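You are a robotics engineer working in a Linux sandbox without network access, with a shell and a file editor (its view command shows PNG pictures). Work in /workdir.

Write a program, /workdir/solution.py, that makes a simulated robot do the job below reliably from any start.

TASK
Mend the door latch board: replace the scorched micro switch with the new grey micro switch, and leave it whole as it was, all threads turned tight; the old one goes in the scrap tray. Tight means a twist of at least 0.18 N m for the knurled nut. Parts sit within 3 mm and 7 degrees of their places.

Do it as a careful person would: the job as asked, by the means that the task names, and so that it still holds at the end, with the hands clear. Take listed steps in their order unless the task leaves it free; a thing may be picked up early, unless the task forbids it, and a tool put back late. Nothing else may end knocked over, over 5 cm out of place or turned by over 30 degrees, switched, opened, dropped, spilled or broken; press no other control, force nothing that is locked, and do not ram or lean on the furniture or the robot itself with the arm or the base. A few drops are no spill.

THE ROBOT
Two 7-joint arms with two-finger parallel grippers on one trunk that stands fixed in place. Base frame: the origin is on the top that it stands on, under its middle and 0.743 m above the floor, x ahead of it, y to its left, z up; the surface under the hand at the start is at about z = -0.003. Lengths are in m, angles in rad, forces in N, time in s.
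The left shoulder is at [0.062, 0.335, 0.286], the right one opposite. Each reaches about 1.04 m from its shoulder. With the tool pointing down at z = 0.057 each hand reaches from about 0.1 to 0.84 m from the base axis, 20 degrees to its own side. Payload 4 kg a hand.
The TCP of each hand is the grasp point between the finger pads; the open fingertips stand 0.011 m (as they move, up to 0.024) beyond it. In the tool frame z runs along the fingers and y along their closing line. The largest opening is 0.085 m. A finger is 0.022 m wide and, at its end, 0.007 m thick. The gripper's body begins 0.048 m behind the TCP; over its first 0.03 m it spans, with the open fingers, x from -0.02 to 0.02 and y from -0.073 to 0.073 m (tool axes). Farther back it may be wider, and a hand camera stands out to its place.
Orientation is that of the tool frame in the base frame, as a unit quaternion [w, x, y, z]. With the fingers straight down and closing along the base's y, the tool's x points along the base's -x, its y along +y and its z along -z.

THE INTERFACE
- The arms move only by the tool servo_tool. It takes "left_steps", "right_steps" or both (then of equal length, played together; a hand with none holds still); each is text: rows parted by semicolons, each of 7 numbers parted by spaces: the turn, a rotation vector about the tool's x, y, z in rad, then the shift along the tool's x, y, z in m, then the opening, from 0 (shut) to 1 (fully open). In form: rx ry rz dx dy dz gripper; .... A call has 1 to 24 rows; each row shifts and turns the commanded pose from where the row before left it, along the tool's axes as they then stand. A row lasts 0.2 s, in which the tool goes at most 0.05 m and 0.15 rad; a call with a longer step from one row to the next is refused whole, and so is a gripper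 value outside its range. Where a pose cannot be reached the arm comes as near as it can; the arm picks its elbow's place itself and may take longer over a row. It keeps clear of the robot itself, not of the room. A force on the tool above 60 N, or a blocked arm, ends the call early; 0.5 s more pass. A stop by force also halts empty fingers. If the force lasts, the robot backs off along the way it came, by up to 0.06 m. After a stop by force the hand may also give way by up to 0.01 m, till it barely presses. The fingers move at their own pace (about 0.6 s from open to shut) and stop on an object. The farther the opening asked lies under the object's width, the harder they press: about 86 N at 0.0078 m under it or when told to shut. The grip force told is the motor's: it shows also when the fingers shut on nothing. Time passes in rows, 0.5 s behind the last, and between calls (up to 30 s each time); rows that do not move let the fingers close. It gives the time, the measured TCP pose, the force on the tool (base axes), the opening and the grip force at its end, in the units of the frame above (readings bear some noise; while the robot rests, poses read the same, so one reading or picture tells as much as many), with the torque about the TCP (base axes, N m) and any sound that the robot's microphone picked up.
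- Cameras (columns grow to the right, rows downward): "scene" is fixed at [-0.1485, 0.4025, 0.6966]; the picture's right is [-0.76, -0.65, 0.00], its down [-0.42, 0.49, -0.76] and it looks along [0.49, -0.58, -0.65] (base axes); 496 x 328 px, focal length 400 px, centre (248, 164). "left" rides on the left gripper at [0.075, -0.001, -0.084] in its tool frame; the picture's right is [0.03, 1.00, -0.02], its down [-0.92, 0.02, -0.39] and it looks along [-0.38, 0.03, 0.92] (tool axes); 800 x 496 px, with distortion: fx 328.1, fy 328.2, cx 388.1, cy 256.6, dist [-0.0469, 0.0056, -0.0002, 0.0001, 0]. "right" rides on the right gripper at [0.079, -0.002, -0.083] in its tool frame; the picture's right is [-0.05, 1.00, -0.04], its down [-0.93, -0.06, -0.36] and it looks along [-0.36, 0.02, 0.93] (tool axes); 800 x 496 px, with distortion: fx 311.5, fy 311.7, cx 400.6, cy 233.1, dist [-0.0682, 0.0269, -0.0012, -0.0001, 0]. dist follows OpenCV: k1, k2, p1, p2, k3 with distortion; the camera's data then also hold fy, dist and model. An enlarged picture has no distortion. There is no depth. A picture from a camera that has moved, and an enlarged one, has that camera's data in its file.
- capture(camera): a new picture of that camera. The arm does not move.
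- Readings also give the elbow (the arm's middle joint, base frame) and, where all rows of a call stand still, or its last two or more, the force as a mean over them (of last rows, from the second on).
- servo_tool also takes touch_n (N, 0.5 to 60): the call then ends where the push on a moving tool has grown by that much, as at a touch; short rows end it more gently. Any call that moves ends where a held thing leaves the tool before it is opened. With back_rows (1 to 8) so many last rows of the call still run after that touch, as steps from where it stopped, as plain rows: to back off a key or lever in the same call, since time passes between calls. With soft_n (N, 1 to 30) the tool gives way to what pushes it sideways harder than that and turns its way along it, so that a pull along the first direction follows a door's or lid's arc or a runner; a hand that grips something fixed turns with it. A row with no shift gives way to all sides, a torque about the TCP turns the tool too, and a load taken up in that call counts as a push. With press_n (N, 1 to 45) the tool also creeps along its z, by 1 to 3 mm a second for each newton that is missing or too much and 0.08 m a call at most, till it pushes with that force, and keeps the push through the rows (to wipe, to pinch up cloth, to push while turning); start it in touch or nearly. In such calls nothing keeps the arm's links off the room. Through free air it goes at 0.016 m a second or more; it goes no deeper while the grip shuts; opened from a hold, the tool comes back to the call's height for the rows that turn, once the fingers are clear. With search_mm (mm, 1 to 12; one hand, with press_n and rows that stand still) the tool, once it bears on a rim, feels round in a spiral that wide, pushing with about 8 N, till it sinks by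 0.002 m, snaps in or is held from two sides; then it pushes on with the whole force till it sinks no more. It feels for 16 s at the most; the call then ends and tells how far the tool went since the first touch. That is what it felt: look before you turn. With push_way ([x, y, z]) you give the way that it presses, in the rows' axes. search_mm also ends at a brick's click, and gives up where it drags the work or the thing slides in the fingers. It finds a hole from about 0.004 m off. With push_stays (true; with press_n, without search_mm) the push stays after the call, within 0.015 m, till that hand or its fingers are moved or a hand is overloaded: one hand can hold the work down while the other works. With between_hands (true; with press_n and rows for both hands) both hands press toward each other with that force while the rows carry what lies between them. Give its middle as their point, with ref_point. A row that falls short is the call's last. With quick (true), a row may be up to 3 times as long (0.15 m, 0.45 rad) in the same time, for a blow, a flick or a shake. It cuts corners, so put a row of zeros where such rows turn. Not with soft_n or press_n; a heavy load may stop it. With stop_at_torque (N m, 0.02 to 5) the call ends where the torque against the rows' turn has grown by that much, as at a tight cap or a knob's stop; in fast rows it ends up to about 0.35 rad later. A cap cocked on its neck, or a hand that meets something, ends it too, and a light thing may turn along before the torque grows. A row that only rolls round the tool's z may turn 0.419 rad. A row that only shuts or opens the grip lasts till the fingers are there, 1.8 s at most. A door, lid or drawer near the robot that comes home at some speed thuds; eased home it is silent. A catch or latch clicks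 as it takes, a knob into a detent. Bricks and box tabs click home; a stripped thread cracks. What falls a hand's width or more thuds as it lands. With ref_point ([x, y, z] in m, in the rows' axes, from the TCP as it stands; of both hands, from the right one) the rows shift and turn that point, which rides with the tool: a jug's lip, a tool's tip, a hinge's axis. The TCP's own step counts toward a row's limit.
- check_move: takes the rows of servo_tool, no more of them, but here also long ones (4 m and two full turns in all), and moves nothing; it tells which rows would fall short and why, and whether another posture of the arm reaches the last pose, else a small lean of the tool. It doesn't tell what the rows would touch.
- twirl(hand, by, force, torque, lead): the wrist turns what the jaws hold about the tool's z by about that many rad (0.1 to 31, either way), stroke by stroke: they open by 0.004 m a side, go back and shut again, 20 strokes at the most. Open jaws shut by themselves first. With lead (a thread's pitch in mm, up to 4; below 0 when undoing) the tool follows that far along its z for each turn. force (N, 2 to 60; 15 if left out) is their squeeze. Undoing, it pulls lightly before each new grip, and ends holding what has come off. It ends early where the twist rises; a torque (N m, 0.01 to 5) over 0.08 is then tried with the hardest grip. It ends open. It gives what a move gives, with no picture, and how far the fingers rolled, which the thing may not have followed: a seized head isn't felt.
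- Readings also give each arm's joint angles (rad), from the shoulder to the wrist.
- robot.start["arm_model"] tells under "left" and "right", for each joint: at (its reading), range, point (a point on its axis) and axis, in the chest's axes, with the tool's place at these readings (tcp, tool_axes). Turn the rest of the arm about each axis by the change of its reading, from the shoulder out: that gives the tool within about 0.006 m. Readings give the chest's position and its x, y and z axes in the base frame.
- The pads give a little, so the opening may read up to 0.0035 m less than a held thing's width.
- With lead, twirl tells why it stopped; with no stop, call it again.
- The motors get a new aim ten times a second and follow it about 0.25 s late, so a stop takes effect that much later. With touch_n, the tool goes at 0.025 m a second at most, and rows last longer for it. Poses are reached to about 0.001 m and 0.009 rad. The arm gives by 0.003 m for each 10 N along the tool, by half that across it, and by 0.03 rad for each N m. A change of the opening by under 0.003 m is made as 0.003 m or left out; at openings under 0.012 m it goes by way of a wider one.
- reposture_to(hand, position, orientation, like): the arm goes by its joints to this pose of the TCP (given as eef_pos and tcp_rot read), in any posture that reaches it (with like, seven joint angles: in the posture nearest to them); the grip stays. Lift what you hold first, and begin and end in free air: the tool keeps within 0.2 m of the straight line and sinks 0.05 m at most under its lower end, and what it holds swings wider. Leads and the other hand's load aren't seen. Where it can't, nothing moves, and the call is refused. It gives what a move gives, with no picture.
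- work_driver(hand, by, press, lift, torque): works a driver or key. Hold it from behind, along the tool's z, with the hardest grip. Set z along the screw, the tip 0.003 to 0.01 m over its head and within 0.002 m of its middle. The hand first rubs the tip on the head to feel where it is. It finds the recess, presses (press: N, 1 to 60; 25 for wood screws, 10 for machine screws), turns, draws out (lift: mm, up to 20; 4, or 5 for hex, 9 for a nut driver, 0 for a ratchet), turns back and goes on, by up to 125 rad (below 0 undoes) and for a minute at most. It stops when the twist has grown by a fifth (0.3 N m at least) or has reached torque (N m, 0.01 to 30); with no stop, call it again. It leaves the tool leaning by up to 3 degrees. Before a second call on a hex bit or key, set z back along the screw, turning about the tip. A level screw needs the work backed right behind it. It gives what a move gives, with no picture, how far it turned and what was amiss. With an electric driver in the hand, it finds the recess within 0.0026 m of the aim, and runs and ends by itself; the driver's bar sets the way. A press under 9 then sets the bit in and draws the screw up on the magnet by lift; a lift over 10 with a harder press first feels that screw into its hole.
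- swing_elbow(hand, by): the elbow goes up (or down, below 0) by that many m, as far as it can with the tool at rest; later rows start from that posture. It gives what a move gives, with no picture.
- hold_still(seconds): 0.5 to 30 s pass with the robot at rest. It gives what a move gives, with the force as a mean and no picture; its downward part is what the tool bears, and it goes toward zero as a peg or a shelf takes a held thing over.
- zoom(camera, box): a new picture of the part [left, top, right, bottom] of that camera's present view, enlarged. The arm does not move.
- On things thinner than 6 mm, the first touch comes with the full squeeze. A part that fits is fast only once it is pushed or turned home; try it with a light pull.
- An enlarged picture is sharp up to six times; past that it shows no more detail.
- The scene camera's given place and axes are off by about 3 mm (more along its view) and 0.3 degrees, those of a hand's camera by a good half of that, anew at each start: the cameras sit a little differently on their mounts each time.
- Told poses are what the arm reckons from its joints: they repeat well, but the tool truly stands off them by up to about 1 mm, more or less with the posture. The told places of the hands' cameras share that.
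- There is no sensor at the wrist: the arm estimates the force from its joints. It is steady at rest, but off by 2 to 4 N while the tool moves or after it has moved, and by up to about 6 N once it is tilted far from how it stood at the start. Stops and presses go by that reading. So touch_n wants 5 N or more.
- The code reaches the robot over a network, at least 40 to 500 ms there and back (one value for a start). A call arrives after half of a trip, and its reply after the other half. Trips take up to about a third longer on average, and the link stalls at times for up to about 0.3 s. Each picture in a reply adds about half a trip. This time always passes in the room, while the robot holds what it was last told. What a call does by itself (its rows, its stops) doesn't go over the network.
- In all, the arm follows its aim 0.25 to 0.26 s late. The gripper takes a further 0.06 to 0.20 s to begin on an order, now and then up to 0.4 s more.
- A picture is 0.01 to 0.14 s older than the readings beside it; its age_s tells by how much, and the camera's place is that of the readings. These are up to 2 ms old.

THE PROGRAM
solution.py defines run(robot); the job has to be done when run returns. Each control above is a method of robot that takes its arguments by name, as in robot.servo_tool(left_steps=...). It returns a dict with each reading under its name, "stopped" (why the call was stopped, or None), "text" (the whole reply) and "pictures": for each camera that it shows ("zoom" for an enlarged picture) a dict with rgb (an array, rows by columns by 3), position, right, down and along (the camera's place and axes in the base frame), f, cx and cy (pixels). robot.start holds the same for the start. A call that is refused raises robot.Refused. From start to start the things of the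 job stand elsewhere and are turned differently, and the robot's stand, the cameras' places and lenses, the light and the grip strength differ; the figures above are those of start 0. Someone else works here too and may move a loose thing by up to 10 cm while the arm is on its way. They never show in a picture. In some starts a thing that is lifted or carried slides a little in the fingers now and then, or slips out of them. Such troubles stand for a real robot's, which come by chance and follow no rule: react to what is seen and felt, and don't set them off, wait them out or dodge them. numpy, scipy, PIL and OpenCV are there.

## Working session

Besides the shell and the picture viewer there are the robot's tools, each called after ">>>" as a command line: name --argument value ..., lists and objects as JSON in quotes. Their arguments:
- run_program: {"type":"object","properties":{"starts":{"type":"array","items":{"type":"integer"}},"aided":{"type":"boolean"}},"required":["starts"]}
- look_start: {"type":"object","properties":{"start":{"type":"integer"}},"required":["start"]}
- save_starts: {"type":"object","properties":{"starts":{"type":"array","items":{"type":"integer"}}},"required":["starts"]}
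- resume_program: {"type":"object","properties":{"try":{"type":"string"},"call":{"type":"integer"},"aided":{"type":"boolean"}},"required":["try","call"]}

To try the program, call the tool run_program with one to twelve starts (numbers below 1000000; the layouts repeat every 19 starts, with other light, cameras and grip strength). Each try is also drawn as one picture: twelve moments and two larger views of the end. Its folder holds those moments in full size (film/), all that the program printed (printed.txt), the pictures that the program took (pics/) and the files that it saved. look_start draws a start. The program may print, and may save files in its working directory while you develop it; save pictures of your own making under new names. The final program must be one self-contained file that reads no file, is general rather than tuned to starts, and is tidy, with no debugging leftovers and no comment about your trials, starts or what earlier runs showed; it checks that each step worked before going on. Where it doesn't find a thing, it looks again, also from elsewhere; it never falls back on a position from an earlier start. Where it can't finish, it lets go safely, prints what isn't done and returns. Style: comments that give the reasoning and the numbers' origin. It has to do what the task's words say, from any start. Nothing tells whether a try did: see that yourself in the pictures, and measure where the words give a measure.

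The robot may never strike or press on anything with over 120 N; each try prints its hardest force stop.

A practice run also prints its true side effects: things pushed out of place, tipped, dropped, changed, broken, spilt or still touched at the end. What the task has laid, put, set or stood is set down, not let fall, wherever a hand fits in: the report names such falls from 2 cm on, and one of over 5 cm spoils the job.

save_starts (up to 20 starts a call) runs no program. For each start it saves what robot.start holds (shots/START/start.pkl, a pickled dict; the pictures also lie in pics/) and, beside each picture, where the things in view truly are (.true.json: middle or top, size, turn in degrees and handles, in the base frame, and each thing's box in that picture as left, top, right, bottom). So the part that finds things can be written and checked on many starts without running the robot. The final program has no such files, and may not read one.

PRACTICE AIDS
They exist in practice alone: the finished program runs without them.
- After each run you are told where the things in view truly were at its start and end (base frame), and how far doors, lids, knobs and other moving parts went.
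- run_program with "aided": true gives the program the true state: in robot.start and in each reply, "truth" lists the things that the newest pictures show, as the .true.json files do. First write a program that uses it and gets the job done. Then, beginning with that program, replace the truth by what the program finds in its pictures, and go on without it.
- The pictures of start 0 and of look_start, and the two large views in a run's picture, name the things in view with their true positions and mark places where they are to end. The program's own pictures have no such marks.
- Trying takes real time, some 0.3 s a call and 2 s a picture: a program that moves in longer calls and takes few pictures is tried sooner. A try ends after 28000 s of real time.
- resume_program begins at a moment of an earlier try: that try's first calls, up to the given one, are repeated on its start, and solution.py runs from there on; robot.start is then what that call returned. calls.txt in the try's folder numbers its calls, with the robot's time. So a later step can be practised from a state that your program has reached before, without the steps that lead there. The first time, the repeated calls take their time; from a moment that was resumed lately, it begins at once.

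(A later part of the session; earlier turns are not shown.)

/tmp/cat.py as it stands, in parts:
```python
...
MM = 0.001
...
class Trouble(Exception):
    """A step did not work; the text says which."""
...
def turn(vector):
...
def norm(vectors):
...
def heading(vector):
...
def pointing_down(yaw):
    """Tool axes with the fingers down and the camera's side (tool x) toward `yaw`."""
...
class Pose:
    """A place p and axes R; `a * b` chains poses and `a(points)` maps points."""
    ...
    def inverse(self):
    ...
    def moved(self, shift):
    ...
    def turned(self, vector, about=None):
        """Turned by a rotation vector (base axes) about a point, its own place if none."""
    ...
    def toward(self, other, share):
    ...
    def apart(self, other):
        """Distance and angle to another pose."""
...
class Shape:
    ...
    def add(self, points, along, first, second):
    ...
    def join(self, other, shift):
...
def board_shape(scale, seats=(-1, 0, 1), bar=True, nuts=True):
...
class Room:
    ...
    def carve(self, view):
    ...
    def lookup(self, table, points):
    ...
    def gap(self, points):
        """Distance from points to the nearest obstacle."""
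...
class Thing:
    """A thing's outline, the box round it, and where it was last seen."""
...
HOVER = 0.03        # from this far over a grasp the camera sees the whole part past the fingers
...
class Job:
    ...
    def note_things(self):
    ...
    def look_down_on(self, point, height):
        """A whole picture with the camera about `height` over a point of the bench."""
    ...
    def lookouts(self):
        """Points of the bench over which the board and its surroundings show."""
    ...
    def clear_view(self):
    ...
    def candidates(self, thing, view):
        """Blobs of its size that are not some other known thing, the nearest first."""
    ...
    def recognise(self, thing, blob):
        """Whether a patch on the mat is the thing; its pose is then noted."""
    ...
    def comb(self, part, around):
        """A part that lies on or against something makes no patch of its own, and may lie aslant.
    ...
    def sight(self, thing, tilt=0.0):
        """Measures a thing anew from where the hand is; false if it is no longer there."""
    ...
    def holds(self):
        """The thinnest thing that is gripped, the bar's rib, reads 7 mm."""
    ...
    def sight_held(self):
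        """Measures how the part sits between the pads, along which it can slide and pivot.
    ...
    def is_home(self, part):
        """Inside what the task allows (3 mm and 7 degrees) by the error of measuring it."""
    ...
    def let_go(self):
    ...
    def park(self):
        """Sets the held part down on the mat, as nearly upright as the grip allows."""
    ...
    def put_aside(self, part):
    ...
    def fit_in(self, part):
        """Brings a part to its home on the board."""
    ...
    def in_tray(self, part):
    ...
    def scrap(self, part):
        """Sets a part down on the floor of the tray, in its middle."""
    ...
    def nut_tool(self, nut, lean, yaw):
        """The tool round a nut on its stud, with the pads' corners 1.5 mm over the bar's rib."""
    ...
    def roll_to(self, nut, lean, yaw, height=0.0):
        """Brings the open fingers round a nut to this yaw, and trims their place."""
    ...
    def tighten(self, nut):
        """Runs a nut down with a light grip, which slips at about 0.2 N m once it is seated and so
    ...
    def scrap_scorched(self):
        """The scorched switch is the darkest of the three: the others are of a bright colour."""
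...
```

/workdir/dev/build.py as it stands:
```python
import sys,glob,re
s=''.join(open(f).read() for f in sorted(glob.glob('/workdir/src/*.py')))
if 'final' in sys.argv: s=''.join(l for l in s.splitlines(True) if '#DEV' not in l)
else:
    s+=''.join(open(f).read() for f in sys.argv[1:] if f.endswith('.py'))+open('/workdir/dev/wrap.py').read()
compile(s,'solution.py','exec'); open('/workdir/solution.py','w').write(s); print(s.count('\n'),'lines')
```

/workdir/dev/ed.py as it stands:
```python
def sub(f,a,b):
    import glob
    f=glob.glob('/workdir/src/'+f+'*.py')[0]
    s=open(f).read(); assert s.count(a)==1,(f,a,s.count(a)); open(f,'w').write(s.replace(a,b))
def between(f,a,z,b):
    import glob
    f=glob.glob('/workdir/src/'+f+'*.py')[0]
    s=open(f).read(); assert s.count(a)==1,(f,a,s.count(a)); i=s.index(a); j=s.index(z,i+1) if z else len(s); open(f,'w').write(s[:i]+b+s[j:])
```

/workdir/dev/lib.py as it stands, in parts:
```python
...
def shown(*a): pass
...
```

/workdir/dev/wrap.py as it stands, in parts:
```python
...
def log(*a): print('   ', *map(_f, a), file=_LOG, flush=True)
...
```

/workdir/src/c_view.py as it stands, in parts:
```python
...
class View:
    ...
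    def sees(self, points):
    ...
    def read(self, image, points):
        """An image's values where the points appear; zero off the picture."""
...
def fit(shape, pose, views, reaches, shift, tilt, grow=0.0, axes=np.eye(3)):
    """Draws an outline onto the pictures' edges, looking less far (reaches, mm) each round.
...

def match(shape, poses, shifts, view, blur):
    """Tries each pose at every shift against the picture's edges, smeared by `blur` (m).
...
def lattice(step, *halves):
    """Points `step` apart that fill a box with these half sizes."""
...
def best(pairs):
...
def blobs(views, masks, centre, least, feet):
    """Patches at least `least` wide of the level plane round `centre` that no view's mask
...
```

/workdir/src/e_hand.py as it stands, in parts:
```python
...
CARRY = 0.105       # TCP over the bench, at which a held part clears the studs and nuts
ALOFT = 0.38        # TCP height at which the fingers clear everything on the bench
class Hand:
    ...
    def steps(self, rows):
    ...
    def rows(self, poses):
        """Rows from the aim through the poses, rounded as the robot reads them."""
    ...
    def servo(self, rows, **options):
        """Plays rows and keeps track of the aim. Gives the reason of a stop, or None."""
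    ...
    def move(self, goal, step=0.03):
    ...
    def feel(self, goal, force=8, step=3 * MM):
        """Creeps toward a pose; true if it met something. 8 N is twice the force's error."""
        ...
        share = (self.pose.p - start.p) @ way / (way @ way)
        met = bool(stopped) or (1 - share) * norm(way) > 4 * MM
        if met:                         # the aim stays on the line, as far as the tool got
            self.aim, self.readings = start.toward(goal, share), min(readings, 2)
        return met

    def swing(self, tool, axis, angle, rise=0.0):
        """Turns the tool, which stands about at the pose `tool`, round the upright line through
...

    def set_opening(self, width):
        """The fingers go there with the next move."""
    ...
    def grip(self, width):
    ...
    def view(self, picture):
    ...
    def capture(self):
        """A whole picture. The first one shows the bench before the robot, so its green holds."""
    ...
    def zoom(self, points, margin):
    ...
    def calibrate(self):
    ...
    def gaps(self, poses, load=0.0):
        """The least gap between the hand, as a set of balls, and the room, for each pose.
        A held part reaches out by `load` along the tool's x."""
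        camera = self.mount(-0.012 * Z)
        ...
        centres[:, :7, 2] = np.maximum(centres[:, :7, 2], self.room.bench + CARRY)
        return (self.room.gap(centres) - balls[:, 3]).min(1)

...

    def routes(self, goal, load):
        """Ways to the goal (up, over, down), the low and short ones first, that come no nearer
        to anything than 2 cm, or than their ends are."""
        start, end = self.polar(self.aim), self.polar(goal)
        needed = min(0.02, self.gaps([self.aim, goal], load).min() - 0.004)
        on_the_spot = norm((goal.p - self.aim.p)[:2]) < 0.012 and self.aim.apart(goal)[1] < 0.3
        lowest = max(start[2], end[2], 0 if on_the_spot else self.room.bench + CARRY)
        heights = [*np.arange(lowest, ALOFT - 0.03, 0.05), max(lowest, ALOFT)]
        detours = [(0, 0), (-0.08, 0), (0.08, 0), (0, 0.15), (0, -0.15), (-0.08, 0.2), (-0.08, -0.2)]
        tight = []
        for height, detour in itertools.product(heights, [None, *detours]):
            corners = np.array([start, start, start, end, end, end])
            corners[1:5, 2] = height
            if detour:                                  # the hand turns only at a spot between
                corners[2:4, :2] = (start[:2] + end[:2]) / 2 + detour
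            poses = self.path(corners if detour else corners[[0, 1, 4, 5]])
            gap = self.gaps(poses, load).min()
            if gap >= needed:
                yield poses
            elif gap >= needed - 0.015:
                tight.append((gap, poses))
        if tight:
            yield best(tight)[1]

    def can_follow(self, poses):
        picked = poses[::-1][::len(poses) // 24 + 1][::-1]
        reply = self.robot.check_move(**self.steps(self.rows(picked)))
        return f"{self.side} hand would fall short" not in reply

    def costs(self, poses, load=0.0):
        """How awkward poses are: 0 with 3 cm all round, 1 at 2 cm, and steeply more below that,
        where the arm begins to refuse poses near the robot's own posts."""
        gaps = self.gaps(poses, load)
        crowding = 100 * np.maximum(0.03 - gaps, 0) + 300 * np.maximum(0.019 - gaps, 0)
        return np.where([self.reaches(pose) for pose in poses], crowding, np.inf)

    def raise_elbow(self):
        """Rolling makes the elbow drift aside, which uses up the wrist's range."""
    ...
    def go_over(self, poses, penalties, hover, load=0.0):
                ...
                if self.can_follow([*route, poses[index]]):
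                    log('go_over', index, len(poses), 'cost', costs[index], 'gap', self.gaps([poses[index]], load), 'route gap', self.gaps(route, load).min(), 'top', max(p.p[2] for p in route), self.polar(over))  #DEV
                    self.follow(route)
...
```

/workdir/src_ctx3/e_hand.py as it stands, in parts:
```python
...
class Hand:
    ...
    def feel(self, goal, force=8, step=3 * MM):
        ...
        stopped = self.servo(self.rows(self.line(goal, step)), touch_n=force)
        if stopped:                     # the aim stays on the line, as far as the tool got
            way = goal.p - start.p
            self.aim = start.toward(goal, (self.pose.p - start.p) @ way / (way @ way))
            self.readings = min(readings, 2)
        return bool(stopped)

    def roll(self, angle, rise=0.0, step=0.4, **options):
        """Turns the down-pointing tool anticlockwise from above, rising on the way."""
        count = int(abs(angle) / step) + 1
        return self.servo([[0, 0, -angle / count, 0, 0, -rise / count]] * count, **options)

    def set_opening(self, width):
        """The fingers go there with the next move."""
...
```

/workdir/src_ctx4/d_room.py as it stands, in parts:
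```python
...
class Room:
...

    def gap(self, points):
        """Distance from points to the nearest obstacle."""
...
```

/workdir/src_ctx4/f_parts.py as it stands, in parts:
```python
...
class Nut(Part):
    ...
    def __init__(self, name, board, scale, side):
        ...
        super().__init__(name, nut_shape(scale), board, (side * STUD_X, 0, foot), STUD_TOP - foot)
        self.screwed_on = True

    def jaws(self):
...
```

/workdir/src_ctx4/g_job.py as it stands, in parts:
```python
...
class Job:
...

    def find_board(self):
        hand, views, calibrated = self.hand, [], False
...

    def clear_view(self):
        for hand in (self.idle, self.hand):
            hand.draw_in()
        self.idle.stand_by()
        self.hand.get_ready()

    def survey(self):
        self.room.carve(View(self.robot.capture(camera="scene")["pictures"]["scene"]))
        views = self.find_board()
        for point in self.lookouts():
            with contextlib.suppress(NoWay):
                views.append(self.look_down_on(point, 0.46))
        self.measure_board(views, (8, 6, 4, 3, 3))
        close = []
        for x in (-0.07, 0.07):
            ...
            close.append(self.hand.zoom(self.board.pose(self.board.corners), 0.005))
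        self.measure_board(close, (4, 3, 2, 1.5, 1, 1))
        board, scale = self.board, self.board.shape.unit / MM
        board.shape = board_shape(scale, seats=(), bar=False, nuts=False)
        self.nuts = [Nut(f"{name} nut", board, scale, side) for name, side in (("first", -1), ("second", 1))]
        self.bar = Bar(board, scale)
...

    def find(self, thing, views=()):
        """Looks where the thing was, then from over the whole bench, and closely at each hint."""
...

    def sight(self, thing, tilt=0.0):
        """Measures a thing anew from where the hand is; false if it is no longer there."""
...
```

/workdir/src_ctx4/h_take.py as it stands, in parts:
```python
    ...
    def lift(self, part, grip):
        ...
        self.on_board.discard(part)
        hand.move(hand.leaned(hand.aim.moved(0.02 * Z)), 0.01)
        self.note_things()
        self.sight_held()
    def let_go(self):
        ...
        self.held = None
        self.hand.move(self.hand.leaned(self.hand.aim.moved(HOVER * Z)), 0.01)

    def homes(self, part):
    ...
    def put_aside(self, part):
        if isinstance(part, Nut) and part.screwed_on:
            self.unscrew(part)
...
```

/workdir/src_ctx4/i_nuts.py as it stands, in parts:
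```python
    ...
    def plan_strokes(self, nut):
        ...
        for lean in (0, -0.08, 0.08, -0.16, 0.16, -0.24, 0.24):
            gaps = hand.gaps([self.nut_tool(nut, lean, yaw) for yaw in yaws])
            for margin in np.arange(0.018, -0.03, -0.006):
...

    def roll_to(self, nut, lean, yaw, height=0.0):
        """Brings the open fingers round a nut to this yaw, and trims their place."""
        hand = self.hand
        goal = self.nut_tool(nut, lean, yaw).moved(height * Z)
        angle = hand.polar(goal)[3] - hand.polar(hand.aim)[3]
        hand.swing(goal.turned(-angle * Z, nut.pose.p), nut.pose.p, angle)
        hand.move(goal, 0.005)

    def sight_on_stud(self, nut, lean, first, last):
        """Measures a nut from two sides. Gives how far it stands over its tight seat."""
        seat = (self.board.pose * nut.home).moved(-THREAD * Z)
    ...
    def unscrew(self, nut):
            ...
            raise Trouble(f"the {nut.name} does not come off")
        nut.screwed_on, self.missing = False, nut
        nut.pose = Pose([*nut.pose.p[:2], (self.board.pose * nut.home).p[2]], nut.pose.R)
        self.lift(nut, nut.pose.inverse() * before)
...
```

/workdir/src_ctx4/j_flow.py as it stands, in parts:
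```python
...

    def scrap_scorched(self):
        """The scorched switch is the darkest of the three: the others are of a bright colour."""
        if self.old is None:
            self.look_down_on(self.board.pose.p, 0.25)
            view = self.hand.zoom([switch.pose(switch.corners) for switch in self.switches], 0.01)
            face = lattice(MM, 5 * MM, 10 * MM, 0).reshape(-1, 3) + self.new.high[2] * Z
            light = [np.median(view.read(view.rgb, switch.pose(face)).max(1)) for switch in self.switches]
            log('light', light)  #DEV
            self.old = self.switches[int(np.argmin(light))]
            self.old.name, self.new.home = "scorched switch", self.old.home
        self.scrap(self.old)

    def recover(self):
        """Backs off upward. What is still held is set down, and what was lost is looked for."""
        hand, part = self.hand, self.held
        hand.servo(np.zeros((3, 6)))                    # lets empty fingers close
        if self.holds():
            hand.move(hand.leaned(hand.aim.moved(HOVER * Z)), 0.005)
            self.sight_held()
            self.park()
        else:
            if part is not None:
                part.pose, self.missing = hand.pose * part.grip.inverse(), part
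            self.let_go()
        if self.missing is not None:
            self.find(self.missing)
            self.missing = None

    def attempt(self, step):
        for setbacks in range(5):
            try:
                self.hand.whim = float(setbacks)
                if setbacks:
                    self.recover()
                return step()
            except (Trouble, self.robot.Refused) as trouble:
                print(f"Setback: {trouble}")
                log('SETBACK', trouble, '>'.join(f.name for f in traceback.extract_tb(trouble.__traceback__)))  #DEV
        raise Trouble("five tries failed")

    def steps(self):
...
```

```bash
cd /workdir && python3 - <<'E'
exec(open('/workdir/dev/ed.py').read())
# ---- room
between('d_','''    def gap(self, points):''',None,'''    def gaps(self, points):
        """Distances from points to the nearest thing, and to the nearest post."""
        above = np.maximum(points[..., 2] - self.cells[0, 0, -1, 2], 0)
        things, posts = self.lookup(self.distances, points) + above - self.CELL / 2, np.inf
        for foot, head, radius in self.posts:
            axis, out = np.subtract(head, foot), points - foot
            share = np.clip(out @ axis / (axis @ axis), 0, 1)
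            posts = np.minimum(posts, norm(out - share[..., None] * axis) - radius)
        return np.array([np.minimum(things, points[..., 2] - self.bench), posts])
''')
# ---- hand
sub('e_','''        """The least gap between the hand, as a set of balls, and the room, for each pose.
        A held part reaches out by `load` along the tool's x."""''','''        """The least gaps of the hand, as a set of balls, to things and to posts, for each pose.
        A held part reaches out by `load` along the tool's x."""''')
sub('e_',"return (self.room.gap(centres) - balls[:, 3]).min(1)","return (self.room.gaps(centres) - balls[:, 3]).min(-1)")
between('e_','''    def routes(self, goal, load):''','''    def raise_elbow''','''    def routes(self, goal, load):
        """Ways to the goal (up, across, down), the low and short ones first, that come no nearer
        to anything than 2 cm, or than their ends are."""
        start, end = self.polar(self.aim), self.polar(goal)
        from_things, from_posts = np.clip(self.gaps([self.aim, goal], load).min(1) - 0.004, 0.004, 0.02)
        on_the_spot = norm((goal.p - self.aim.p)[:2]) < 0.012 and self.aim.apart(goal)[1] < 0.3
        lowest = max(start[2], end[2], 0 if on_the_spot else self.room.bench + CARRY)
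        heights = [*np.arange(lowest, ALOFT - 0.03, 0.05), max(lowest, ALOFT)]
        detours = [(0, 0), (-0.08, 0), (0.08, 0), (0, 0.15), (0, -0.15), (-0.08, 0.2), (-0.08, -0.2)]
        for height, detour in itertools.product(heights, [None, *detours]):
            corners = np.array([start, start, start, end, end, end])
            corners[1:5, 2] = height
            if detour:                                  # the hand turns only at a spot between
                corners[2:4, :2] = (start[:2] + end[:2]) / 2 + detour
            poses = self.path(corners if detour else corners[[0, 1, 4, 5]])
            things, posts = self.gaps(poses, load)
            across = [pose.p[2] > height - 0.008 and not on_the_spot for pose in poses]
            if things[across].min(initial=1) >= from_things and posts.min() >= from_posts:
                yield poses

    def can_follow(self, poses):
        """The robot checks 24 poses at a time: those nearest to a post, and a spread of the rest."""
        picked = {*np.argsort(self.gaps(poses)[1])[:4], *np.linspace(len(poses) - 1, 0, 20).astype(int)}
        reply = self.robot.check_move(**self.steps(self.rows(poses[i] for i in sorted(picked))))
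        return f"{self.side} hand would fall short" not in reply

    def costs(self, poses, load=0.0):
        """How awkward poses are: 0 with 3 cm all round, 1 at 2 cm, and steeply more below that.
        The arm refuses poses from about 15 mm off the robot's own posts on."""
        gaps = self.gaps(poses, load)
        crowding = [100, 100] @ np.maximum(0.03 - gaps, 0) + [300, 1000] @ np.maximum(0.019 - gaps, 0)
        return np.where([self.reaches(pose) for pose in poses] & (gaps[1] > 0.005), crowding, np.inf)

''')
sub('e_','''        met = bool(stopped) or (1 - share) * norm(way) > 4 * MM
        if met:                         # the aim stays on the line, as far as the tool got
            self.aim, self.readings = start.toward(goal, share), min(readings, 2)
        return met
''','''        if stopped:                     # the aim stays on the line, as far as the tool got
            self.aim, self.readings = start.toward(goal, share), min(readings, 2)
        elif (1 - share) * norm(way) > 4 * MM:          # stretched far, the arm gives instead
            self.servo(self.rows([start.toward(goal, share)]))
            return True
        return bool(stopped)

    def rise(self, height):
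        """Near the end of its reach the arm may lag behind; the next move makes up for that."""
        with contextlib.suppress(Trouble):
            self.move(self.leaned(self.aim.moved(height * Z)), 0.01)
''')
between('e_','''    def swing(self, tool''','''    def set_opening''','''    def swing(self, tool, axis, angle, rise=0.0, hop=0.0):
        """Turns the tool, which stands about at the pose `tool`, round the upright line through
        `axis`, anticlockwise from above. It goes up by `hop` first, and by `rise` on the way.
        Only a plain roll may go 0.4 rad in a row."""
        count = int(abs(angle) / (0.4 if tool.R[2, 2] < -0.9999 else 0.14)) + 1
        offset = self.aim * tool.inverse()
        stopped = self.servo(self.rows(
            offset * tool.turned(share * angle * Z, axis).moved((hop + share * rise) * Z)
            for share in np.linspace(0, 1, count + 1)))
        if stopped:
            raise Trouble(stopped)

''')
sub('e_',"'gap', self.gaps([poses[index]], load), 'route gap', self.gaps(route, load).min(),","'gap', self.gaps([poses[index]], load), 'route gap', self.gaps(route, load).min(1),")
# ---- nuts
sub('i_',"gaps = hand.gaps([self.nut_tool(nut, lean, yaw) for yaw in yaws])","gaps = hand.gaps([self.nut_tool(nut, lean, yaw) for yaw in yaws]).min(0)")
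between('i_','''    def roll_to(''','''    def sight_on_stud''','''    def roll_to(self, nut, lean, yaw, height=0.0):
        """Brings the open fingers round a nut to this yaw, and trims their place. The arm dips
        in a quick roll, so the fingers hop over the bar's rib."""
        hand = self.hand
        goal = self.nut_tool(nut, lean, yaw).moved(height * Z)
        angle = hand.polar(goal)[3] - hand.polar(hand.aim)[3]
        hand.swing(goal.turned(-angle * Z, nut.pose.p), nut.pose.p, angle, hop=5 * MM)
        hand.move(goal, 0.005)

''')
sub('i_',"        nut.screwed_on, self.missing = False, nut\n","        self.missing = nut\n")
sub('f_',"        self.screwed_on = True\n","")
sub('h_',"if isinstance(part, Nut) and part.screwed_on:","if isinstance(part, Nut) and part in self.on_board:")
sub('h_',"        hand.move(hand.leaned(hand.aim.moved(0.02 * Z)), 0.01)\n","        hand.rise(0.02)\n")
sub('h_',"        self.hand.move(self.hand.leaned(self.hand.aim.moved(HOVER * Z)), 0.01)\n","        self.hand.rise(HOVER)\n")
sub('j_',"            hand.move(hand.leaned(hand.aim.moved(HOVER * Z)), 0.005)\n","            hand.rise(HOVER)\n")
# ---- board
between('g_','''    def find_board(self):''','''    def clear_view''','''    def board_guesses(self, views):
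        """The board's outline, in several sizes, laid on each patch of about its size: patches
        of the last picture, and those that all pictures have in common."""
        shifts = lattice(3 * MM, 0.024, 0.024, 0).reshape(-1, 3)
        for used in (views[-1:], views)[:len(views)]:
            masks = [view.mat for view in used]
            for blob in blobs(used, masks, np.array([0.35, 0, 0.012]), 0.04, self.room.feet):
                if not (0.16 < blob.long < 0.3 and 0.06 < blob.short < 0.14):
                    continue
                for flip, scale in itertools.product((0, np.pi), (0.91, 0.97, 1.03, 1.09)):
                    poses = [Pose(blob.centre, turn(yaw * Z)) * Pose([0, -0.014, -0.015])
                             for yaw in blob.yaw + flip + np.linspace(-0.1, 0.1, 7)]
                    yield best(match(board_shape(scale), poses, shifts, views[-1], 2 * MM))[1], scale

    def find_board(self):
        """Gives the pictures taken, and the likeliest poses and scales of the board."""
        hand, views, calibrated = self.hand, [], False
        # These places lie close to the robot; the lean lets the camera see far beyond them.
        for x, y, lean in ((0.3, 0.1, 0.25), (0.28, -0.1, 0.3), (0.42, 0, 0.4), (0.22, -0.14, 0.5),
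                           (0.2, 0.06, 0.1), (0.38, 0.22, 0.2)):
            axes = pointing_down(heading([x, y, 0] - hand.shoulder)) @ turn(lean * Y)
            with contextlib.suppress(NoWay):
                hand.go_over([hand.leaned(Pose([x, y, ALOFT], axes))], [0], 0)
            calibrated = calibrated or hand.calibrate()
            views.append(hand.capture())
            self.room.carve(views[-1])
            score, guesses = fit_boards(self.board_guesses(views), views, (6, 4, 3, 3))
            log('board?', score, calibrated)  #DEV
            if score > 0.62 and calibrated:
                return views, guesses
        raise Trouble("the latch board was not found")

    def place_board(self, pose, scale):
        self.board = Thing("board", board_shape(scale, seats=(), bar=False, nuts=False), pose)

    def measure_board(self, guesses, views, reaches, passing):
        """Views from several places settle its height and its scale together."""
        score, guesses = fit_boards(guesses, views, reaches)
        shown('board', views[-1], board_shape(guesses[0][1]), guesses[0][0], score, guesses[0][1] * 180)  #DEV
        if score < passing:
            raise Trouble("the latch board could not be measured")
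        self.place_board(*guesses[0])
        return guesses

''')
sub('g_','''        views = self.find_board()
''','''        views, guesses = self.find_board()
        self.place_board(*guesses[0])
''')
sub('g_',"        self.measure_board(views, (8, 6, 4, 3, 3))\n","        guesses = self.measure_board(guesses, views, (8, 6, 4, 3, 3), 0.55)\n")
sub('g_',"        self.measure_board(close, (4, 3, 2, 1.5, 1, 1))\n","        self.measure_board(guesses, close, (4, 3, 2, 1.5, 1, 1), 0.68)\n")
sub('g_',"        board.shape = board_shape(scale, seats=(), bar=False, nuts=False)\n","")
sub('c_','''def match(shape''','''def fit_boards(guesses, views, reaches):
    """Fits the whole board from each (pose, scale). Gives the top score and the four best."""
    found = []
    for pose, scale in guesses:
        pose, grown, score = fit(board_shape(scale), pose, views, reaches,
                                 (5, 5, 5 if len(views) > 1 else 2), (0, 0, 0.03), 0.03)
        found.append((score, (pose, scale * grown)))
    found.sort(key=lambda pair: -pair[0])
    return found[0][0] if found else 0.0, [guess for _, guess in found[:4]]


def match(shape''')
E
grep -n "size\[2\]" src/*.py | head; python3 dev/build.py && python3 dev/names.py
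```

```text
src/g_job.py:22:        self.room.update([(t.pose, t.low[:2], t.high[:2], t.size[2]) for t in things
src/g_job.py:123:        centre = np.array([*view.camera.p[:2], self.board.pose.p[2] + 0.7 * thing.size[2]])
1707 lines
undefined set() attrs set() unused {'__call__', 'n', '_', '__getattr__', '__mul__'}
```

```bash
cd /workdir && python3 - <<'E'
exec(open('/workdir/dev/ed.py').read())
between('g_','''    def find(self, thing, views=()):''','''    def sight(self''','''    def search(self, thing, views):
        """Looks where the thing was, then from over the whole bench, and closely at each hint."""
        stops = [(point, 0.46) for point in (*self.lookouts(), *self.board.pose(
            [(-0.3, -0.2, 0), (0, -0.2, 0), (0.3, -0.2, 0)]))]
        hints, visited = [b.centre for view in views for b in self.candidates(thing, view)], []
        if thing.pose:
            hints.append(np.array([*thing.pose.p[:2], self.board.pose.p[2]]))
        combed = not (isinstance(thing, Part) and thing.pose)
        while stops or hints:
            # The place that most views agree on comes first.
            hints.sort(key=lambda a, hints=tuple(hints): sum(norm(a - b) < 0.02 for b in hints))
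            point, height = (hints[-1], 0.3) if hints else stops.pop(0)
            visited += hints[-1:]
            with contextlib.suppress(NoWay):
                seen = self.candidates(thing, self.look_down_on(point, height))[:4]
                if (any(norm(blob.centre - point) < 0.2 and self.recognise(thing, blob) for blob in seen)
                        or not combed and self.comb(thing, point)):
                    return True
                hints += [blob.centre for blob in seen]
            combed = True
            hints = [a for a in hints if all(norm(a - b) > 0.04 for b in visited)
                     and norm(a - self.board.pose.p) < 0.5 and len(visited) < 6]
        return isinstance(thing, Part) and any(
            self.comb(thing, other.pose.p) for other in (self.board, self.tray))

    def find(self, thing, views=()):
        """Finds a thing. If the space round it is not known to be free, looks at that too."""
        self.on_board.discard(thing)
        if not self.search(thing, views):
            raise Trouble(f"the {thing.name} was not found")
        if isinstance(thing, Part) and self.is_home(thing):
            self.on_board.add(thing)
        self.note_things()
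        for way in (X, Y, -X, -Y):
            if self.room.gaps(thing.pose.p + [0.06 * way + 0.12 * Z])[0, 0] < 0.02:
                with contextlib.suppress(NoWay):
                    self.look_down_on(thing.pose.p + 0.12 * way, 0.46)

''')
between('j_','''    def scrap_scorched(self):''',None,'''    def scrap_scorched(self):
        """The scorched switch is about half as bright as the coloured ones beside it."""
        if self.old is None:
            self.look_down_on(self.board.pose.p, 0.25)
            view = self.hand.zoom([switch.pose(switch.corners) for switch in self.switches], 0.01)
            face = lattice(MM, 5 * MM, 10 * MM, 0).reshape(-1, 3) + self.new.high[2] * Z
            light = [np.median(view.read(view.rgb, switch.pose(face)).max(1)) for switch in self.switches]
            log('light', light)  #DEV
            if min(light) > 0.8 * np.median(light) or not all(
                    view.sees(switch.pose(face)).all() for switch in self.switches):
                raise Trouble("the scorched switch cannot be told from the others")
            self.old = self.switches[int(np.argmin(light))]
            self.old.name, self.new.home = "scorched switch", self.old.home
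        self.scrap(self.old)

    def check_switches(self):
        """The bar would not go down on a switch that was knocked off its pins."""
        self.look_down_on(self.board.pose.p, 0.22)
        for switch in (*self.switches, self.new):
            if switch is not self.old and not (self.sight(switch, 0.03) and self.is_home(switch)):
                self.find(switch)
                self.fit_in(switch)
                self.look_down_on(self.board.pose.p, 0.22)

    def check_scrap(self):
        """Someone may have moved the tray or the old switch in the meantime."""
        self.look_down_on(self.tray.pose.p, 0.25)
        for thing in (self.tray, self.old):
            if not self.sight(thing):
                self.find(thing)
        if not self.in_tray(self.old):
            self.scrap(self.old)

    def recover(self):
        """Backs off upward. What is still held is set down, and what was lost is looked for."""
        hand, part = self.hand, self.held
        hand.servo(np.zeros((3, 6)))                    # lets empty fingers close
        if self.holds():
            hand.rise(HOVER)
            self.sight_held()
            self.park()
        else:
            if part is not None:
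                part.pose, self.missing = hand.pose * part.grip.inverse(), part
            self.let_go()
        if self.missing is not None:
            self.find(self.missing)
            self.missing = None

    def attempt(self, step):
        """Runs a step until it has worked, five times at most. Whatever breaks it off, be it a
        refusal or a picture with nothing to compute from, the way on is the same."""
        for setbacks in range(5):
            try:
                self.hand.whim = float(setbacks)
                if setbacks:
                    self.recover()
                step()
                return True
            except Exception as trouble:
                print(f"Setback: {trouble}")
                log('SETBACK', repr(trouble), '>'.join(f.name for f in traceback.extract_tb(trouble.__traceback__)))  #DEV
        return False

    def withdraw(self):
        """Leaves an unfinished job with nothing in the hand and the hand clear."""
        hand = self.hand
        with contextlib.suppress(Trouble, self.robot.Refused):
            if self.holds():
                self.park()
        with contextlib.suppress(Trouble, self.robot.Refused):
            if self.holds():                            # down onto whatever lies below
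                hand.feel(hand.aim.moved(-hand.aim.p[2] * Z))
            self.let_go()
            hand.rise(CARRY)

    def steps(self):
        return [
            ("clear the view", self.clear_view),
            ("find the board, the tray and the new switch", self.survey),
            ("take off the first nut", lambda: self.put_aside(self.nuts[0])),
            ("take off the second nut", lambda: self.put_aside(self.nuts[1])),
            ("take off the keeper bar", lambda: self.put_aside(self.bar)),
            ("put the scorched switch in the tray", self.scrap_scorched),
            ("put in the new switch", lambda: self.fit_in(self.new)),
            ("see that all switches sit in their seats", self.check_switches),
            ("put back the keeper bar", lambda: self.fit_in(self.bar)),
            ("put on the first nut", lambda: self.fit_in(self.nuts[0])),
            ("put on the second nut", lambda: self.fit_in(self.nuts[1])),
            ("tighten the second nut", lambda: self.tighten(self.nuts[1])),
            ("tighten the first nut", lambda: self.tighten(self.nuts[0])),
            ("see that the old switch lies in the tray", self.check_scrap),
            ("take the hand away", self.hand.draw_in)]


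def run(robot):
    job = Job(robot)
    steps = job.steps()
    for done, (_, step) in enumerate(steps):
        if not job.attempt(step):
            job.withdraw()
            print("Not done: " + "; ".join(name for name, _ in steps[done:]))
            return
    print("The board is mended.")
''')
between('g_','''    def clear_view(self):''','''    def survey''','''    def clear_view(self):
        """One hand does the whole job, as the board is clamped. The other stands upright."""
        if self.idle.pose.R[2, 2] < 0:
            for hand in (self.idle, self.hand):
                hand.draw_in()
            self.idle.stand_by()
        self.hand.get_ready()

''')
E
python3 dev/build.py && python3 dev/names.py; python3 -c "
print([(s,s%19) for s in (101,103,111,106,110,112,98,102,109,120,107,96)])"
```

```text
1757 lines
undefined set() attrs set() unused {'__getattr__', '__call__', '__mul__', '_', 'n'}
[(101, 6), (103, 8), (111, 16), (106, 11), (110, 15), (112, 17), (98, 3), (102, 7), (109, 14), (120, 6), (107, 12), (96, 1)]
```

>>> run_program --starts '[101,103,111,106,110,112,98,102]' --aided true

```text
start 101: the program ran to its end; ended at 1347 s after 890 calls; force stops 0; side effects: none; picture: runs/020_start101/film.png
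truly, at the start (base frame, m): cam lever middle [0.223, -0.101, 0.018], turned -94.0 degrees; cam lever middle [0.217, -0.188, 0.018], turned -94.0 degrees; red micro switch middle [0.183, -0.086, 0.017], turned 176.0 degrees; grey micro switch middle [-0.016, -0.291, 0.002], turned 75.0 degrees; blue micro switch middle [0.176, -0.175, 0.017], turned 176.0 degrees; keeper bar middle [0.184, -0.13, 0.029], turned -94.0 degrees; knurled nut middle [0.189, -0.054, 0.034], turned -94.0 degrees; knurled nut middle [0.178, -0.206, 0.034], turned -94.0 degrees; scorched micro switch middle [0.179, -0.13, 0.017], turned 176.0 degrees; cleaner bottle middle [0.418, -0.566, 0.123], turned 118.0 degrees; latch leaflet middle [0.498, -0.139, 0.135], turned -88.0 degrees; pepper mill middle [0.268, -0.297, 0.087], turned -82.0 degrees; switch carton middle [0.571, 0.307, 0.032], turned -27.0 degrees; scrap tray middle [0.274, 0.142, 0.01], turned -107.0 degrees
truly, at the end (base frame, m): cam lever middle [0.223, -0.101, 0.018], turned -94.0 degrees; cam lever middle [0.217, -0.188, 0.018], turned -94.0 degrees; red micro switch middle [0.183, -0.086, 0.017], turned 176.0 degrees; grey micro switch middle [0.179, -0.13, 0.017], turned 176.0 degrees; blue micro switch middle [0.176, -0.175, 0.017], turned 176.0 degrees; keeper bar middle [0.184, -0.129, 0.029], turned -94.0 degrees; knurled nut middle [0.189, -0.054, 0.034], turned 169.0 degrees; knurled nut middle [0.178, -0.206, 0.034], turned -52.0 degrees; scorched micro switch middle [0.275, 0.143, 0.006], turned 163.0 degrees; latch scrap top [0.274, 0.142, 0.001], turned -107.0 degrees; scrap tray middle [0.274, 0.142, 0.01], turned -107.0 degrees
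Setback: stopped in row 9 (left hand): the held thing left the tool; the commanded pose is now the measured one
Setback: stopped in row 3 (left hand): the held thing left the tool; the commanded pose is now the measured one
Setback: stopped in row 11 (left hand): the held thing left the tool; the commanded pose is now the measured one
The board is mended.

start 103: the program ran to its end; ended at 1083 s after 519 calls; force stops 0; side effects: none; picture: runs/020_start103/film.png
truly, at the start (base frame, m): cam lever middle [0.569, -0.041, 0.015], turned 177.0 degrees; cam lever middle [0.468, -0.036, 0.015], turned 177.0 degrees; red micro switch middle [0.585, 0.006, 0.014], turned 87.0 degrees; grey micro switch middle [0.292, 0.112, -0.003], turned -104.0 degrees; blue micro switch middle [0.482, 0.011, 0.014], turned 87.0 degrees; keeper bar middle [0.534, 0.004, 0.028], turned 177.0 degrees; knurled nut middle [0.623, -0.001, 0.034], turned 177.0 degrees; knurled nut middle [0.446, 0.008, 0.034], turned 46.0 degrees; scorched micro switch middle [0.534, 0.008, 0.014], turned 87.0 degrees; latch scrap top [0.777, -0.07, -0.005], turned -177.0 degrees; latch leaflet middle [0.434, -0.268, 0.125], turned -170.0 degrees
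truly, at the end (base frame, m): cam lever middle [0.569, -0.041, 0.015], turned 177.0 degrees; cam lever middle [0.468, -0.036, 0.015], turned 177.0 degrees; red micro switch middle [0.585, 0.006, 0.014], turned 87.0 degrees; grey micro switch middle [0.534, 0.008, 0.014], turned 88.0 degrees; blue micro switch middle [0.482, 0.011, 0.014], turned 87.0 degrees; keeper bar middle [0.535, 0.003, 0.028], turned 177.0 degrees; knurled nut middle [0.623, -0.001, 0.034], turned 70.0 degrees; knurled nut middle [0.446, 0.008, 0.034], turned -8.0 degrees; scorched micro switch middle [0.774, -0.069, 0.001], turned 153.0 degrees; latch scrap top [0.777, -0.07, -0.005], turned -177.0 degrees
The board is mended.

start 111: the program ran to its end; ended at 1219 s after 536 calls; force stops 0; side effects: none; picture: runs/020_start111/film.png
truly, at the start (base frame, m): cam lever middle [0.31, -0.167, 0.017], turned -91.0 degrees; cam lever middle [0.308, -0.257, 0.017], turned -91.0 degrees; red micro switch middle [0.268, -0.155, 0.016], turned 179.0 degrees; grey micro switch middle [0.373, -0.023, 0.001], turned -64.0 degrees; blue micro switch middle [0.266, -0.246, 0.016], turned 179.0 degrees; keeper bar middle [0.272, -0.2, 0.028], turned -91.0 degrees; knurled nut middle [0.273, -0.122, 0.034], turned -158.0 degrees; knurled nut middle [0.27, -0.277, 0.034], turned -102.0 degrees; scorched micro switch middle [0.267, -0.2, 0.016], turned 179.0 degrees; latch scrap top [0.337, 0.09, -0.001], turned -92.0 degrees; scrap tray middle [0.337, 0.09, 0.009], turned -92.0 degrees; latch leaflet middle [0.531, -0.239, 0.125], turned -86.0 degrees; switch carton middle [0.649, 0.246, 0.03], turned -108.0 degrees
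truly, at the end (base frame, m): cam lever middle [0.31, -0.167, 0.017], turned -91.0 degrees; cam lever middle [0.308, -0.257, 0.017], turned -91.0 degrees; red micro switch middle [0.268, -0.155, 0.016], turned 179.0 degrees; grey micro switch middle [0.267, -0.201, 0.016], turned 179.0 degrees; blue micro switch middle [0.266, -0.246, 0.016], turned 179.0 degrees; keeper bar middle [0.272, -0.2, 0.028], turned -91.0 degrees; knurled nut middle [0.273, -0.122, 0.033], turned -127.0 degrees; knurled nut middle [0.27, -0.277, 0.033], turned -45.0 degrees; scorched micro switch middle [0.339, 0.09, 0.004], turned 179.0 degrees; latch scrap top [0.337, 0.09, -0.001], turned -92.0 degrees; scrap tray middle [0.337, 0.09, 0.009], turned -92.0 degrees
The board is mended.

start 106: the program ran to its end; ended at 1028 s after 517 calls; force stops 0; side effects: none; picture: runs/020_start106/film.png
truly, at the start (base frame, m): cam lever middle [0.296, -0.116, 0.015], turned -85.0 degrees; cam lever middle [0.304, -0.207, 0.015], turned -85.0 degrees; red micro switch middle [0.252, -0.107, 0.014], turned -175.0 degrees; grey micro switch middle [0.341, -0.052, -0.001], turned 168.0 degrees; blue micro switch middle [0.259, -0.201, 0.014], turned -175.0 degrees; keeper bar middle [0.26, -0.153, 0.027], turned -85.0 degrees; knurled nut middle [0.254, -0.073, 0.032], turned 22.0 degrees; knurled nut middle [0.266, -0.233, 0.033], turned -15.0 degrees; scorched micro switch middle [0.256, -0.154, 0.014], turned -175.0 degrees; latch scrap top [0.295, 0.149, -0.002], turned -95.0 degrees; pepper mill middle [0.578, -0.52, 0.084], turned 129.0 degrees; latch leaflet middle [0.566, -0.117, 0.135], turned -84.0 degrees; scrap tray middle [0.295, 0.149, 0.008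], turned -95.0 degrees; vinegar bottle middle [0.46, 0.346, 0.13], turned -158.0 degrees; switch carton middle [0.586, 0.26, 0.027], turned -75.0 degrees
truly, at the end (base frame, m): cam lever middle [0.296, -0.116, 0.015], turned -85.0 degrees; cam lever middle [0.304, -0.207, 0.015], turned -85.0 degrees; red micro switch middle [0.252, -0.107, 0.014], turned -175.0 degrees; grey micro switch middle [0.256, -0.154, 0.014], turned -175.0 degrees; blue micro switch middle [0.259, -0.201, 0.014], turned -175.0 degrees; keeper bar middle [0.261, -0.152, 0.027], turned -85.0 degrees; knurled nut middle [0.254, -0.073, 0.032], turned 62.0 degrees; knurled nut middle [0.266, -0.233, 0.032], turned 30.0 degrees; scorched micro switch middle [0.294, 0.148, 0.003], turned 175.0 degrees; latch scrap top [0.295, 0.149, -0.002], turned -95.0 degrees; vinegar bottle middle [0.46, 0.346, 0.13], turned -158.0 degrees; scrap tray middle [0.295, 0.149, 0.008], turned -95.0 degrees
The board is mended.

start 110: the program ran to its end; ended at 915 s after 528 calls; force stops 0; side effects: none; picture: runs/020_start110/film.png
truly, at the start (base frame, m): cam lever middle [0.298, -0.113, 0.011], turned -50.0 degrees; cam lever middle [0.355, -0.18, 0.011], turned -50.0 degrees; red micro switch middle [0.259, -0.131, 0.011], turned -140.0 degrees; grey micro switch middle [0.395, -0.275, -0.004], turned -170.0 degrees; blue micro switch middle [0.317, -0.2, 0.011], turned -140.0 degrees; keeper bar middle [0.29, -0.162, 0.023], turned -50.0 degrees; knurled nut middle [0.241, -0.104, 0.028], turned -50.0 degrees; knurled nut middle [0.34, -0.22, 0.028], turned 33.0 degrees; scorched micro switch middle [0.288, -0.166, 0.011], turned -140.0 degrees; latch scrap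 top [0.173, 0.075, -0.005], turned -46.0 degrees; latch leaflet middle [0.534, -0.093, 0.129], turned -32.0 degrees; cleaner bottle middle [0.294, -0.474, 0.117], turned -175.0 degrees; scrap tray middle [0.173, 0.075, 0.004], turned -46.0 degrees
truly, at the end (base frame, m): cam lever middle [0.298, -0.113, 0.011], turned -50.0 degrees; cam lever middle [0.355, -0.18, 0.011], turned -50.0 degrees; red micro switch middle [0.259, -0.131, 0.011], turned -140.0 degrees; grey micro switch middle [0.288, -0.166, 0.011], turned -139.0 degrees; blue micro switch middle [0.317, -0.2, 0.011], turned -140.0 degrees; keeper bar middle [0.29, -0.161, 0.023], turned -50.0 degrees; knurled nut middle [0.241, -0.104, 0.028], turned 175.0 degrees; knurled nut middle [0.34, -0.22, 0.028], turned 174.0 degrees; scorched micro switch middle [0.172, 0.074, -0.001], turned -106.0 degrees; latch scrap top [0.173, 0.075, -0.005], turned -46.0 degrees
The board is mended.

start 112: the program ran to its end; ended at 1035 s after 520 calls; force stops 0; side effects: none; picture: runs/020_start112/film.png
truly, at the start (base frame, m): cam lever middle [0.276, -0.12, 0.016], turned -88.0 degrees; red micro switch middle [0.228, -0.016, 0.016], turned -178.0 degrees; grey micro switch middle [0.323, -0.079, 0.0], turned 147.0 degrees; blue micro switch middle [0.231, -0.111, 0.016], turned -178.0 degrees; keeper bar middle [0.234, -0.062, 0.029], turned -88.0 degrees; knurled nut middle [0.232, 0.02, 0.035], turned 175.0 degrees; knurled nut middle [0.236, -0.144, 0.035], turned -61.0 degrees; scorched micro switch middle [0.23, -0.063, 0.016], turned -178.0 degrees; latch scrap top [0.308, 0.208, -0.002], turned -87.0 degrees; vinegar bottle middle [0.472, 0.283, 0.131], turned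 43.0 degrees; switch carton middle [0.545, 0.406, 0.031], turned -61.0 degrees; latch leaflet middle [0.503, -0.12, 0.124], turned -79.0 degrees; scrap tray middle [0.308, 0.208, 0.008], turned -87.0 degrees
truly, at the end (base frame, m): cam lever middle [0.273, -0.027, 0.016], turned -88.0 degrees; cam lever middle [0.276, -0.12, 0.016], turned -88.0 degrees; red micro switch middle [0.228, -0.016, 0.016], turned -178.0 degrees; grey micro switch middle [0.23, -0.064, 0.016], turned -178.0 degrees; blue micro switch middle [0.231, -0.111, 0.016], turned -178.0 degrees; keeper bar middle [0.235, -0.063, 0.029], turned -88.0 degrees; knurled nut middle [0.232, 0.02, 0.034], turned 127.0 degrees; knurled nut middle [0.236, -0.144, 0.034], turned -148.0 degrees; scorched micro switch middle [0.308, 0.208, 0.004], turned 152.0 degrees; latch scrap top [0.308, 0.208, -0.002], turned -87.0 degrees; vinegar bottle middle [0.472, 0.283, 0.131], turned 43.0 degrees; scrap tray middle [0.308, 0.208, 0.008], turned -87.0 degrees
The board is mended.

start 98: the program ran to its end; ended at 965 s after 514 calls; force stops 0; side effects: none; picture: runs/020_start98/film.png
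truly, at the start (base frame, m): cam lever middle [0.303, -0.127, 0.015], turned -84.0 degrees; cam lever middle [0.313, -0.225, 0.015], turned -84.0 degrees; red micro switch middle [0.255, -0.119, 0.014], turned -174.0 degrees; grey micro switch middle [0.154, -0.155, -0.002], turned -150.0 degrees; blue micro switch middle [0.266, -0.219, 0.014], turned -174.0 degrees; keeper bar middle [0.265, -0.167, 0.028], turned -84.0 degrees; knurled nut middle [0.256, -0.082, 0.033], turned -84.0 degrees; knurled nut middle [0.274, -0.253, 0.034], turned 12.0 degrees; scorched micro switch middle [0.26, -0.169, 0.014], turned -174.0 degrees; latch scrap top [0.292, 0.098, -0.004], turned -84.0 degrees; cordless drill middle [0.483, -0.562, 0.103], turned 122.0 degrees; kitchen cleaner spray middle [0.676, -0.457, 0.127], turned -52.0 degrees; latch leaflet middle [0.548, -0.096, 0.131], turned -77.0 degrees; pepper mill middle [0.336, -0.417, 0.082], turned -14.0 degrees; switch carton middle [0.551, 0.274, 0.025], turned -78.0 degrees; scrap tray middle [0.292, 0.098, 0.006], turned -84.0 degrees
truly, at the end (base frame, m): cam lever middle [0.303, -0.127, 0.015], turned -84.0 degrees; cam lever middle [0.313, -0.225, 0.015], turned -84.0 degrees; red micro switch middle [0.255, -0.119, 0.014], turned -174.0 degrees; grey micro switch middle [0.26, -0.17, 0.014], turned -174.0 degrees; blue micro switch middle [0.266, -0.219, 0.014], turned -174.0 degrees; keeper bar middle [0.264, -0.167, 0.028], turned -84.0 degrees; knurled nut middle [0.256, -0.082, 0.033], turned 36.0 degrees; knurled nut middle [0.274, -0.253, 0.033], turned 150.0 degrees; scorched micro switch middle [0.292, 0.098, 0.001], turned -144.0 degrees; latch scrap top [0.292, 0.098, -0.004], turned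 -84.0 degrees; scrap tray middle [0.292, 0.098, 0.006], turned -84.0 degrees
The board is mended.

start 102: the program ran to its end; ended at 959 s after 532 calls; force stops 0; side effects: none; picture: runs/020_start102/film.png
truly, at the start (base frame, m): cam lever middle [0.293, -0.122, 0.02], turned -48.0 degrees; cam lever middle [0.358, -0.194, 0.02], turned -48.0 degrees; red micro switch middle [0.25, -0.144, 0.019], turned -138.0 degrees; grey micro switch middle [0.45, -0.176, 0.003], turned 52.0 degrees; blue micro switch middle [0.317, -0.217, 0.019], turned -138.0 degrees; keeper bar middle [0.286, -0.176, 0.033], turned -48.0 degrees; knurled nut middle [0.229, -0.114, 0.038], turned -48.0 degrees; knurled nut middle [0.344, -0.239, 0.038], turned -48.0 degrees; scorched micro switch middle [0.284, -0.18, 0.019], turned -138.0 degrees; latch scrap top [0.155, 0.075, 0.001], turned -35.0 degrees; latch leaflet middle [0.55, -0.091, 0.127], turned -46.0 degrees
truly, at the end (base frame, m): cam lever middle [0.293, -0.122, 0.02], turned -48.0 degrees; cam lever middle [0.358, -0.194, 0.02], turned -48.0 degrees; red micro switch middle [0.25, -0.144, 0.019], turned -138.0 degrees; grey micro switch middle [0.284, -0.181, 0.019], turned -137.0 degrees; blue micro switch middle [0.317, -0.217, 0.019], turned -138.0 degrees; keeper bar middle [0.287, -0.176, 0.033], turned -47.0 degrees; knurled nut middle [0.229, -0.114, 0.038], turned -161.0 degrees; knurled nut middle [0.344, -0.239, 0.038], turned -145.0 degrees; scorched micro switch middle [0.155, 0.076, 0.006], turned -94.0 degrees; latch scrap top [0.155, 0.075, 0.001], turned -35.0 degrees
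The board is mended.
```

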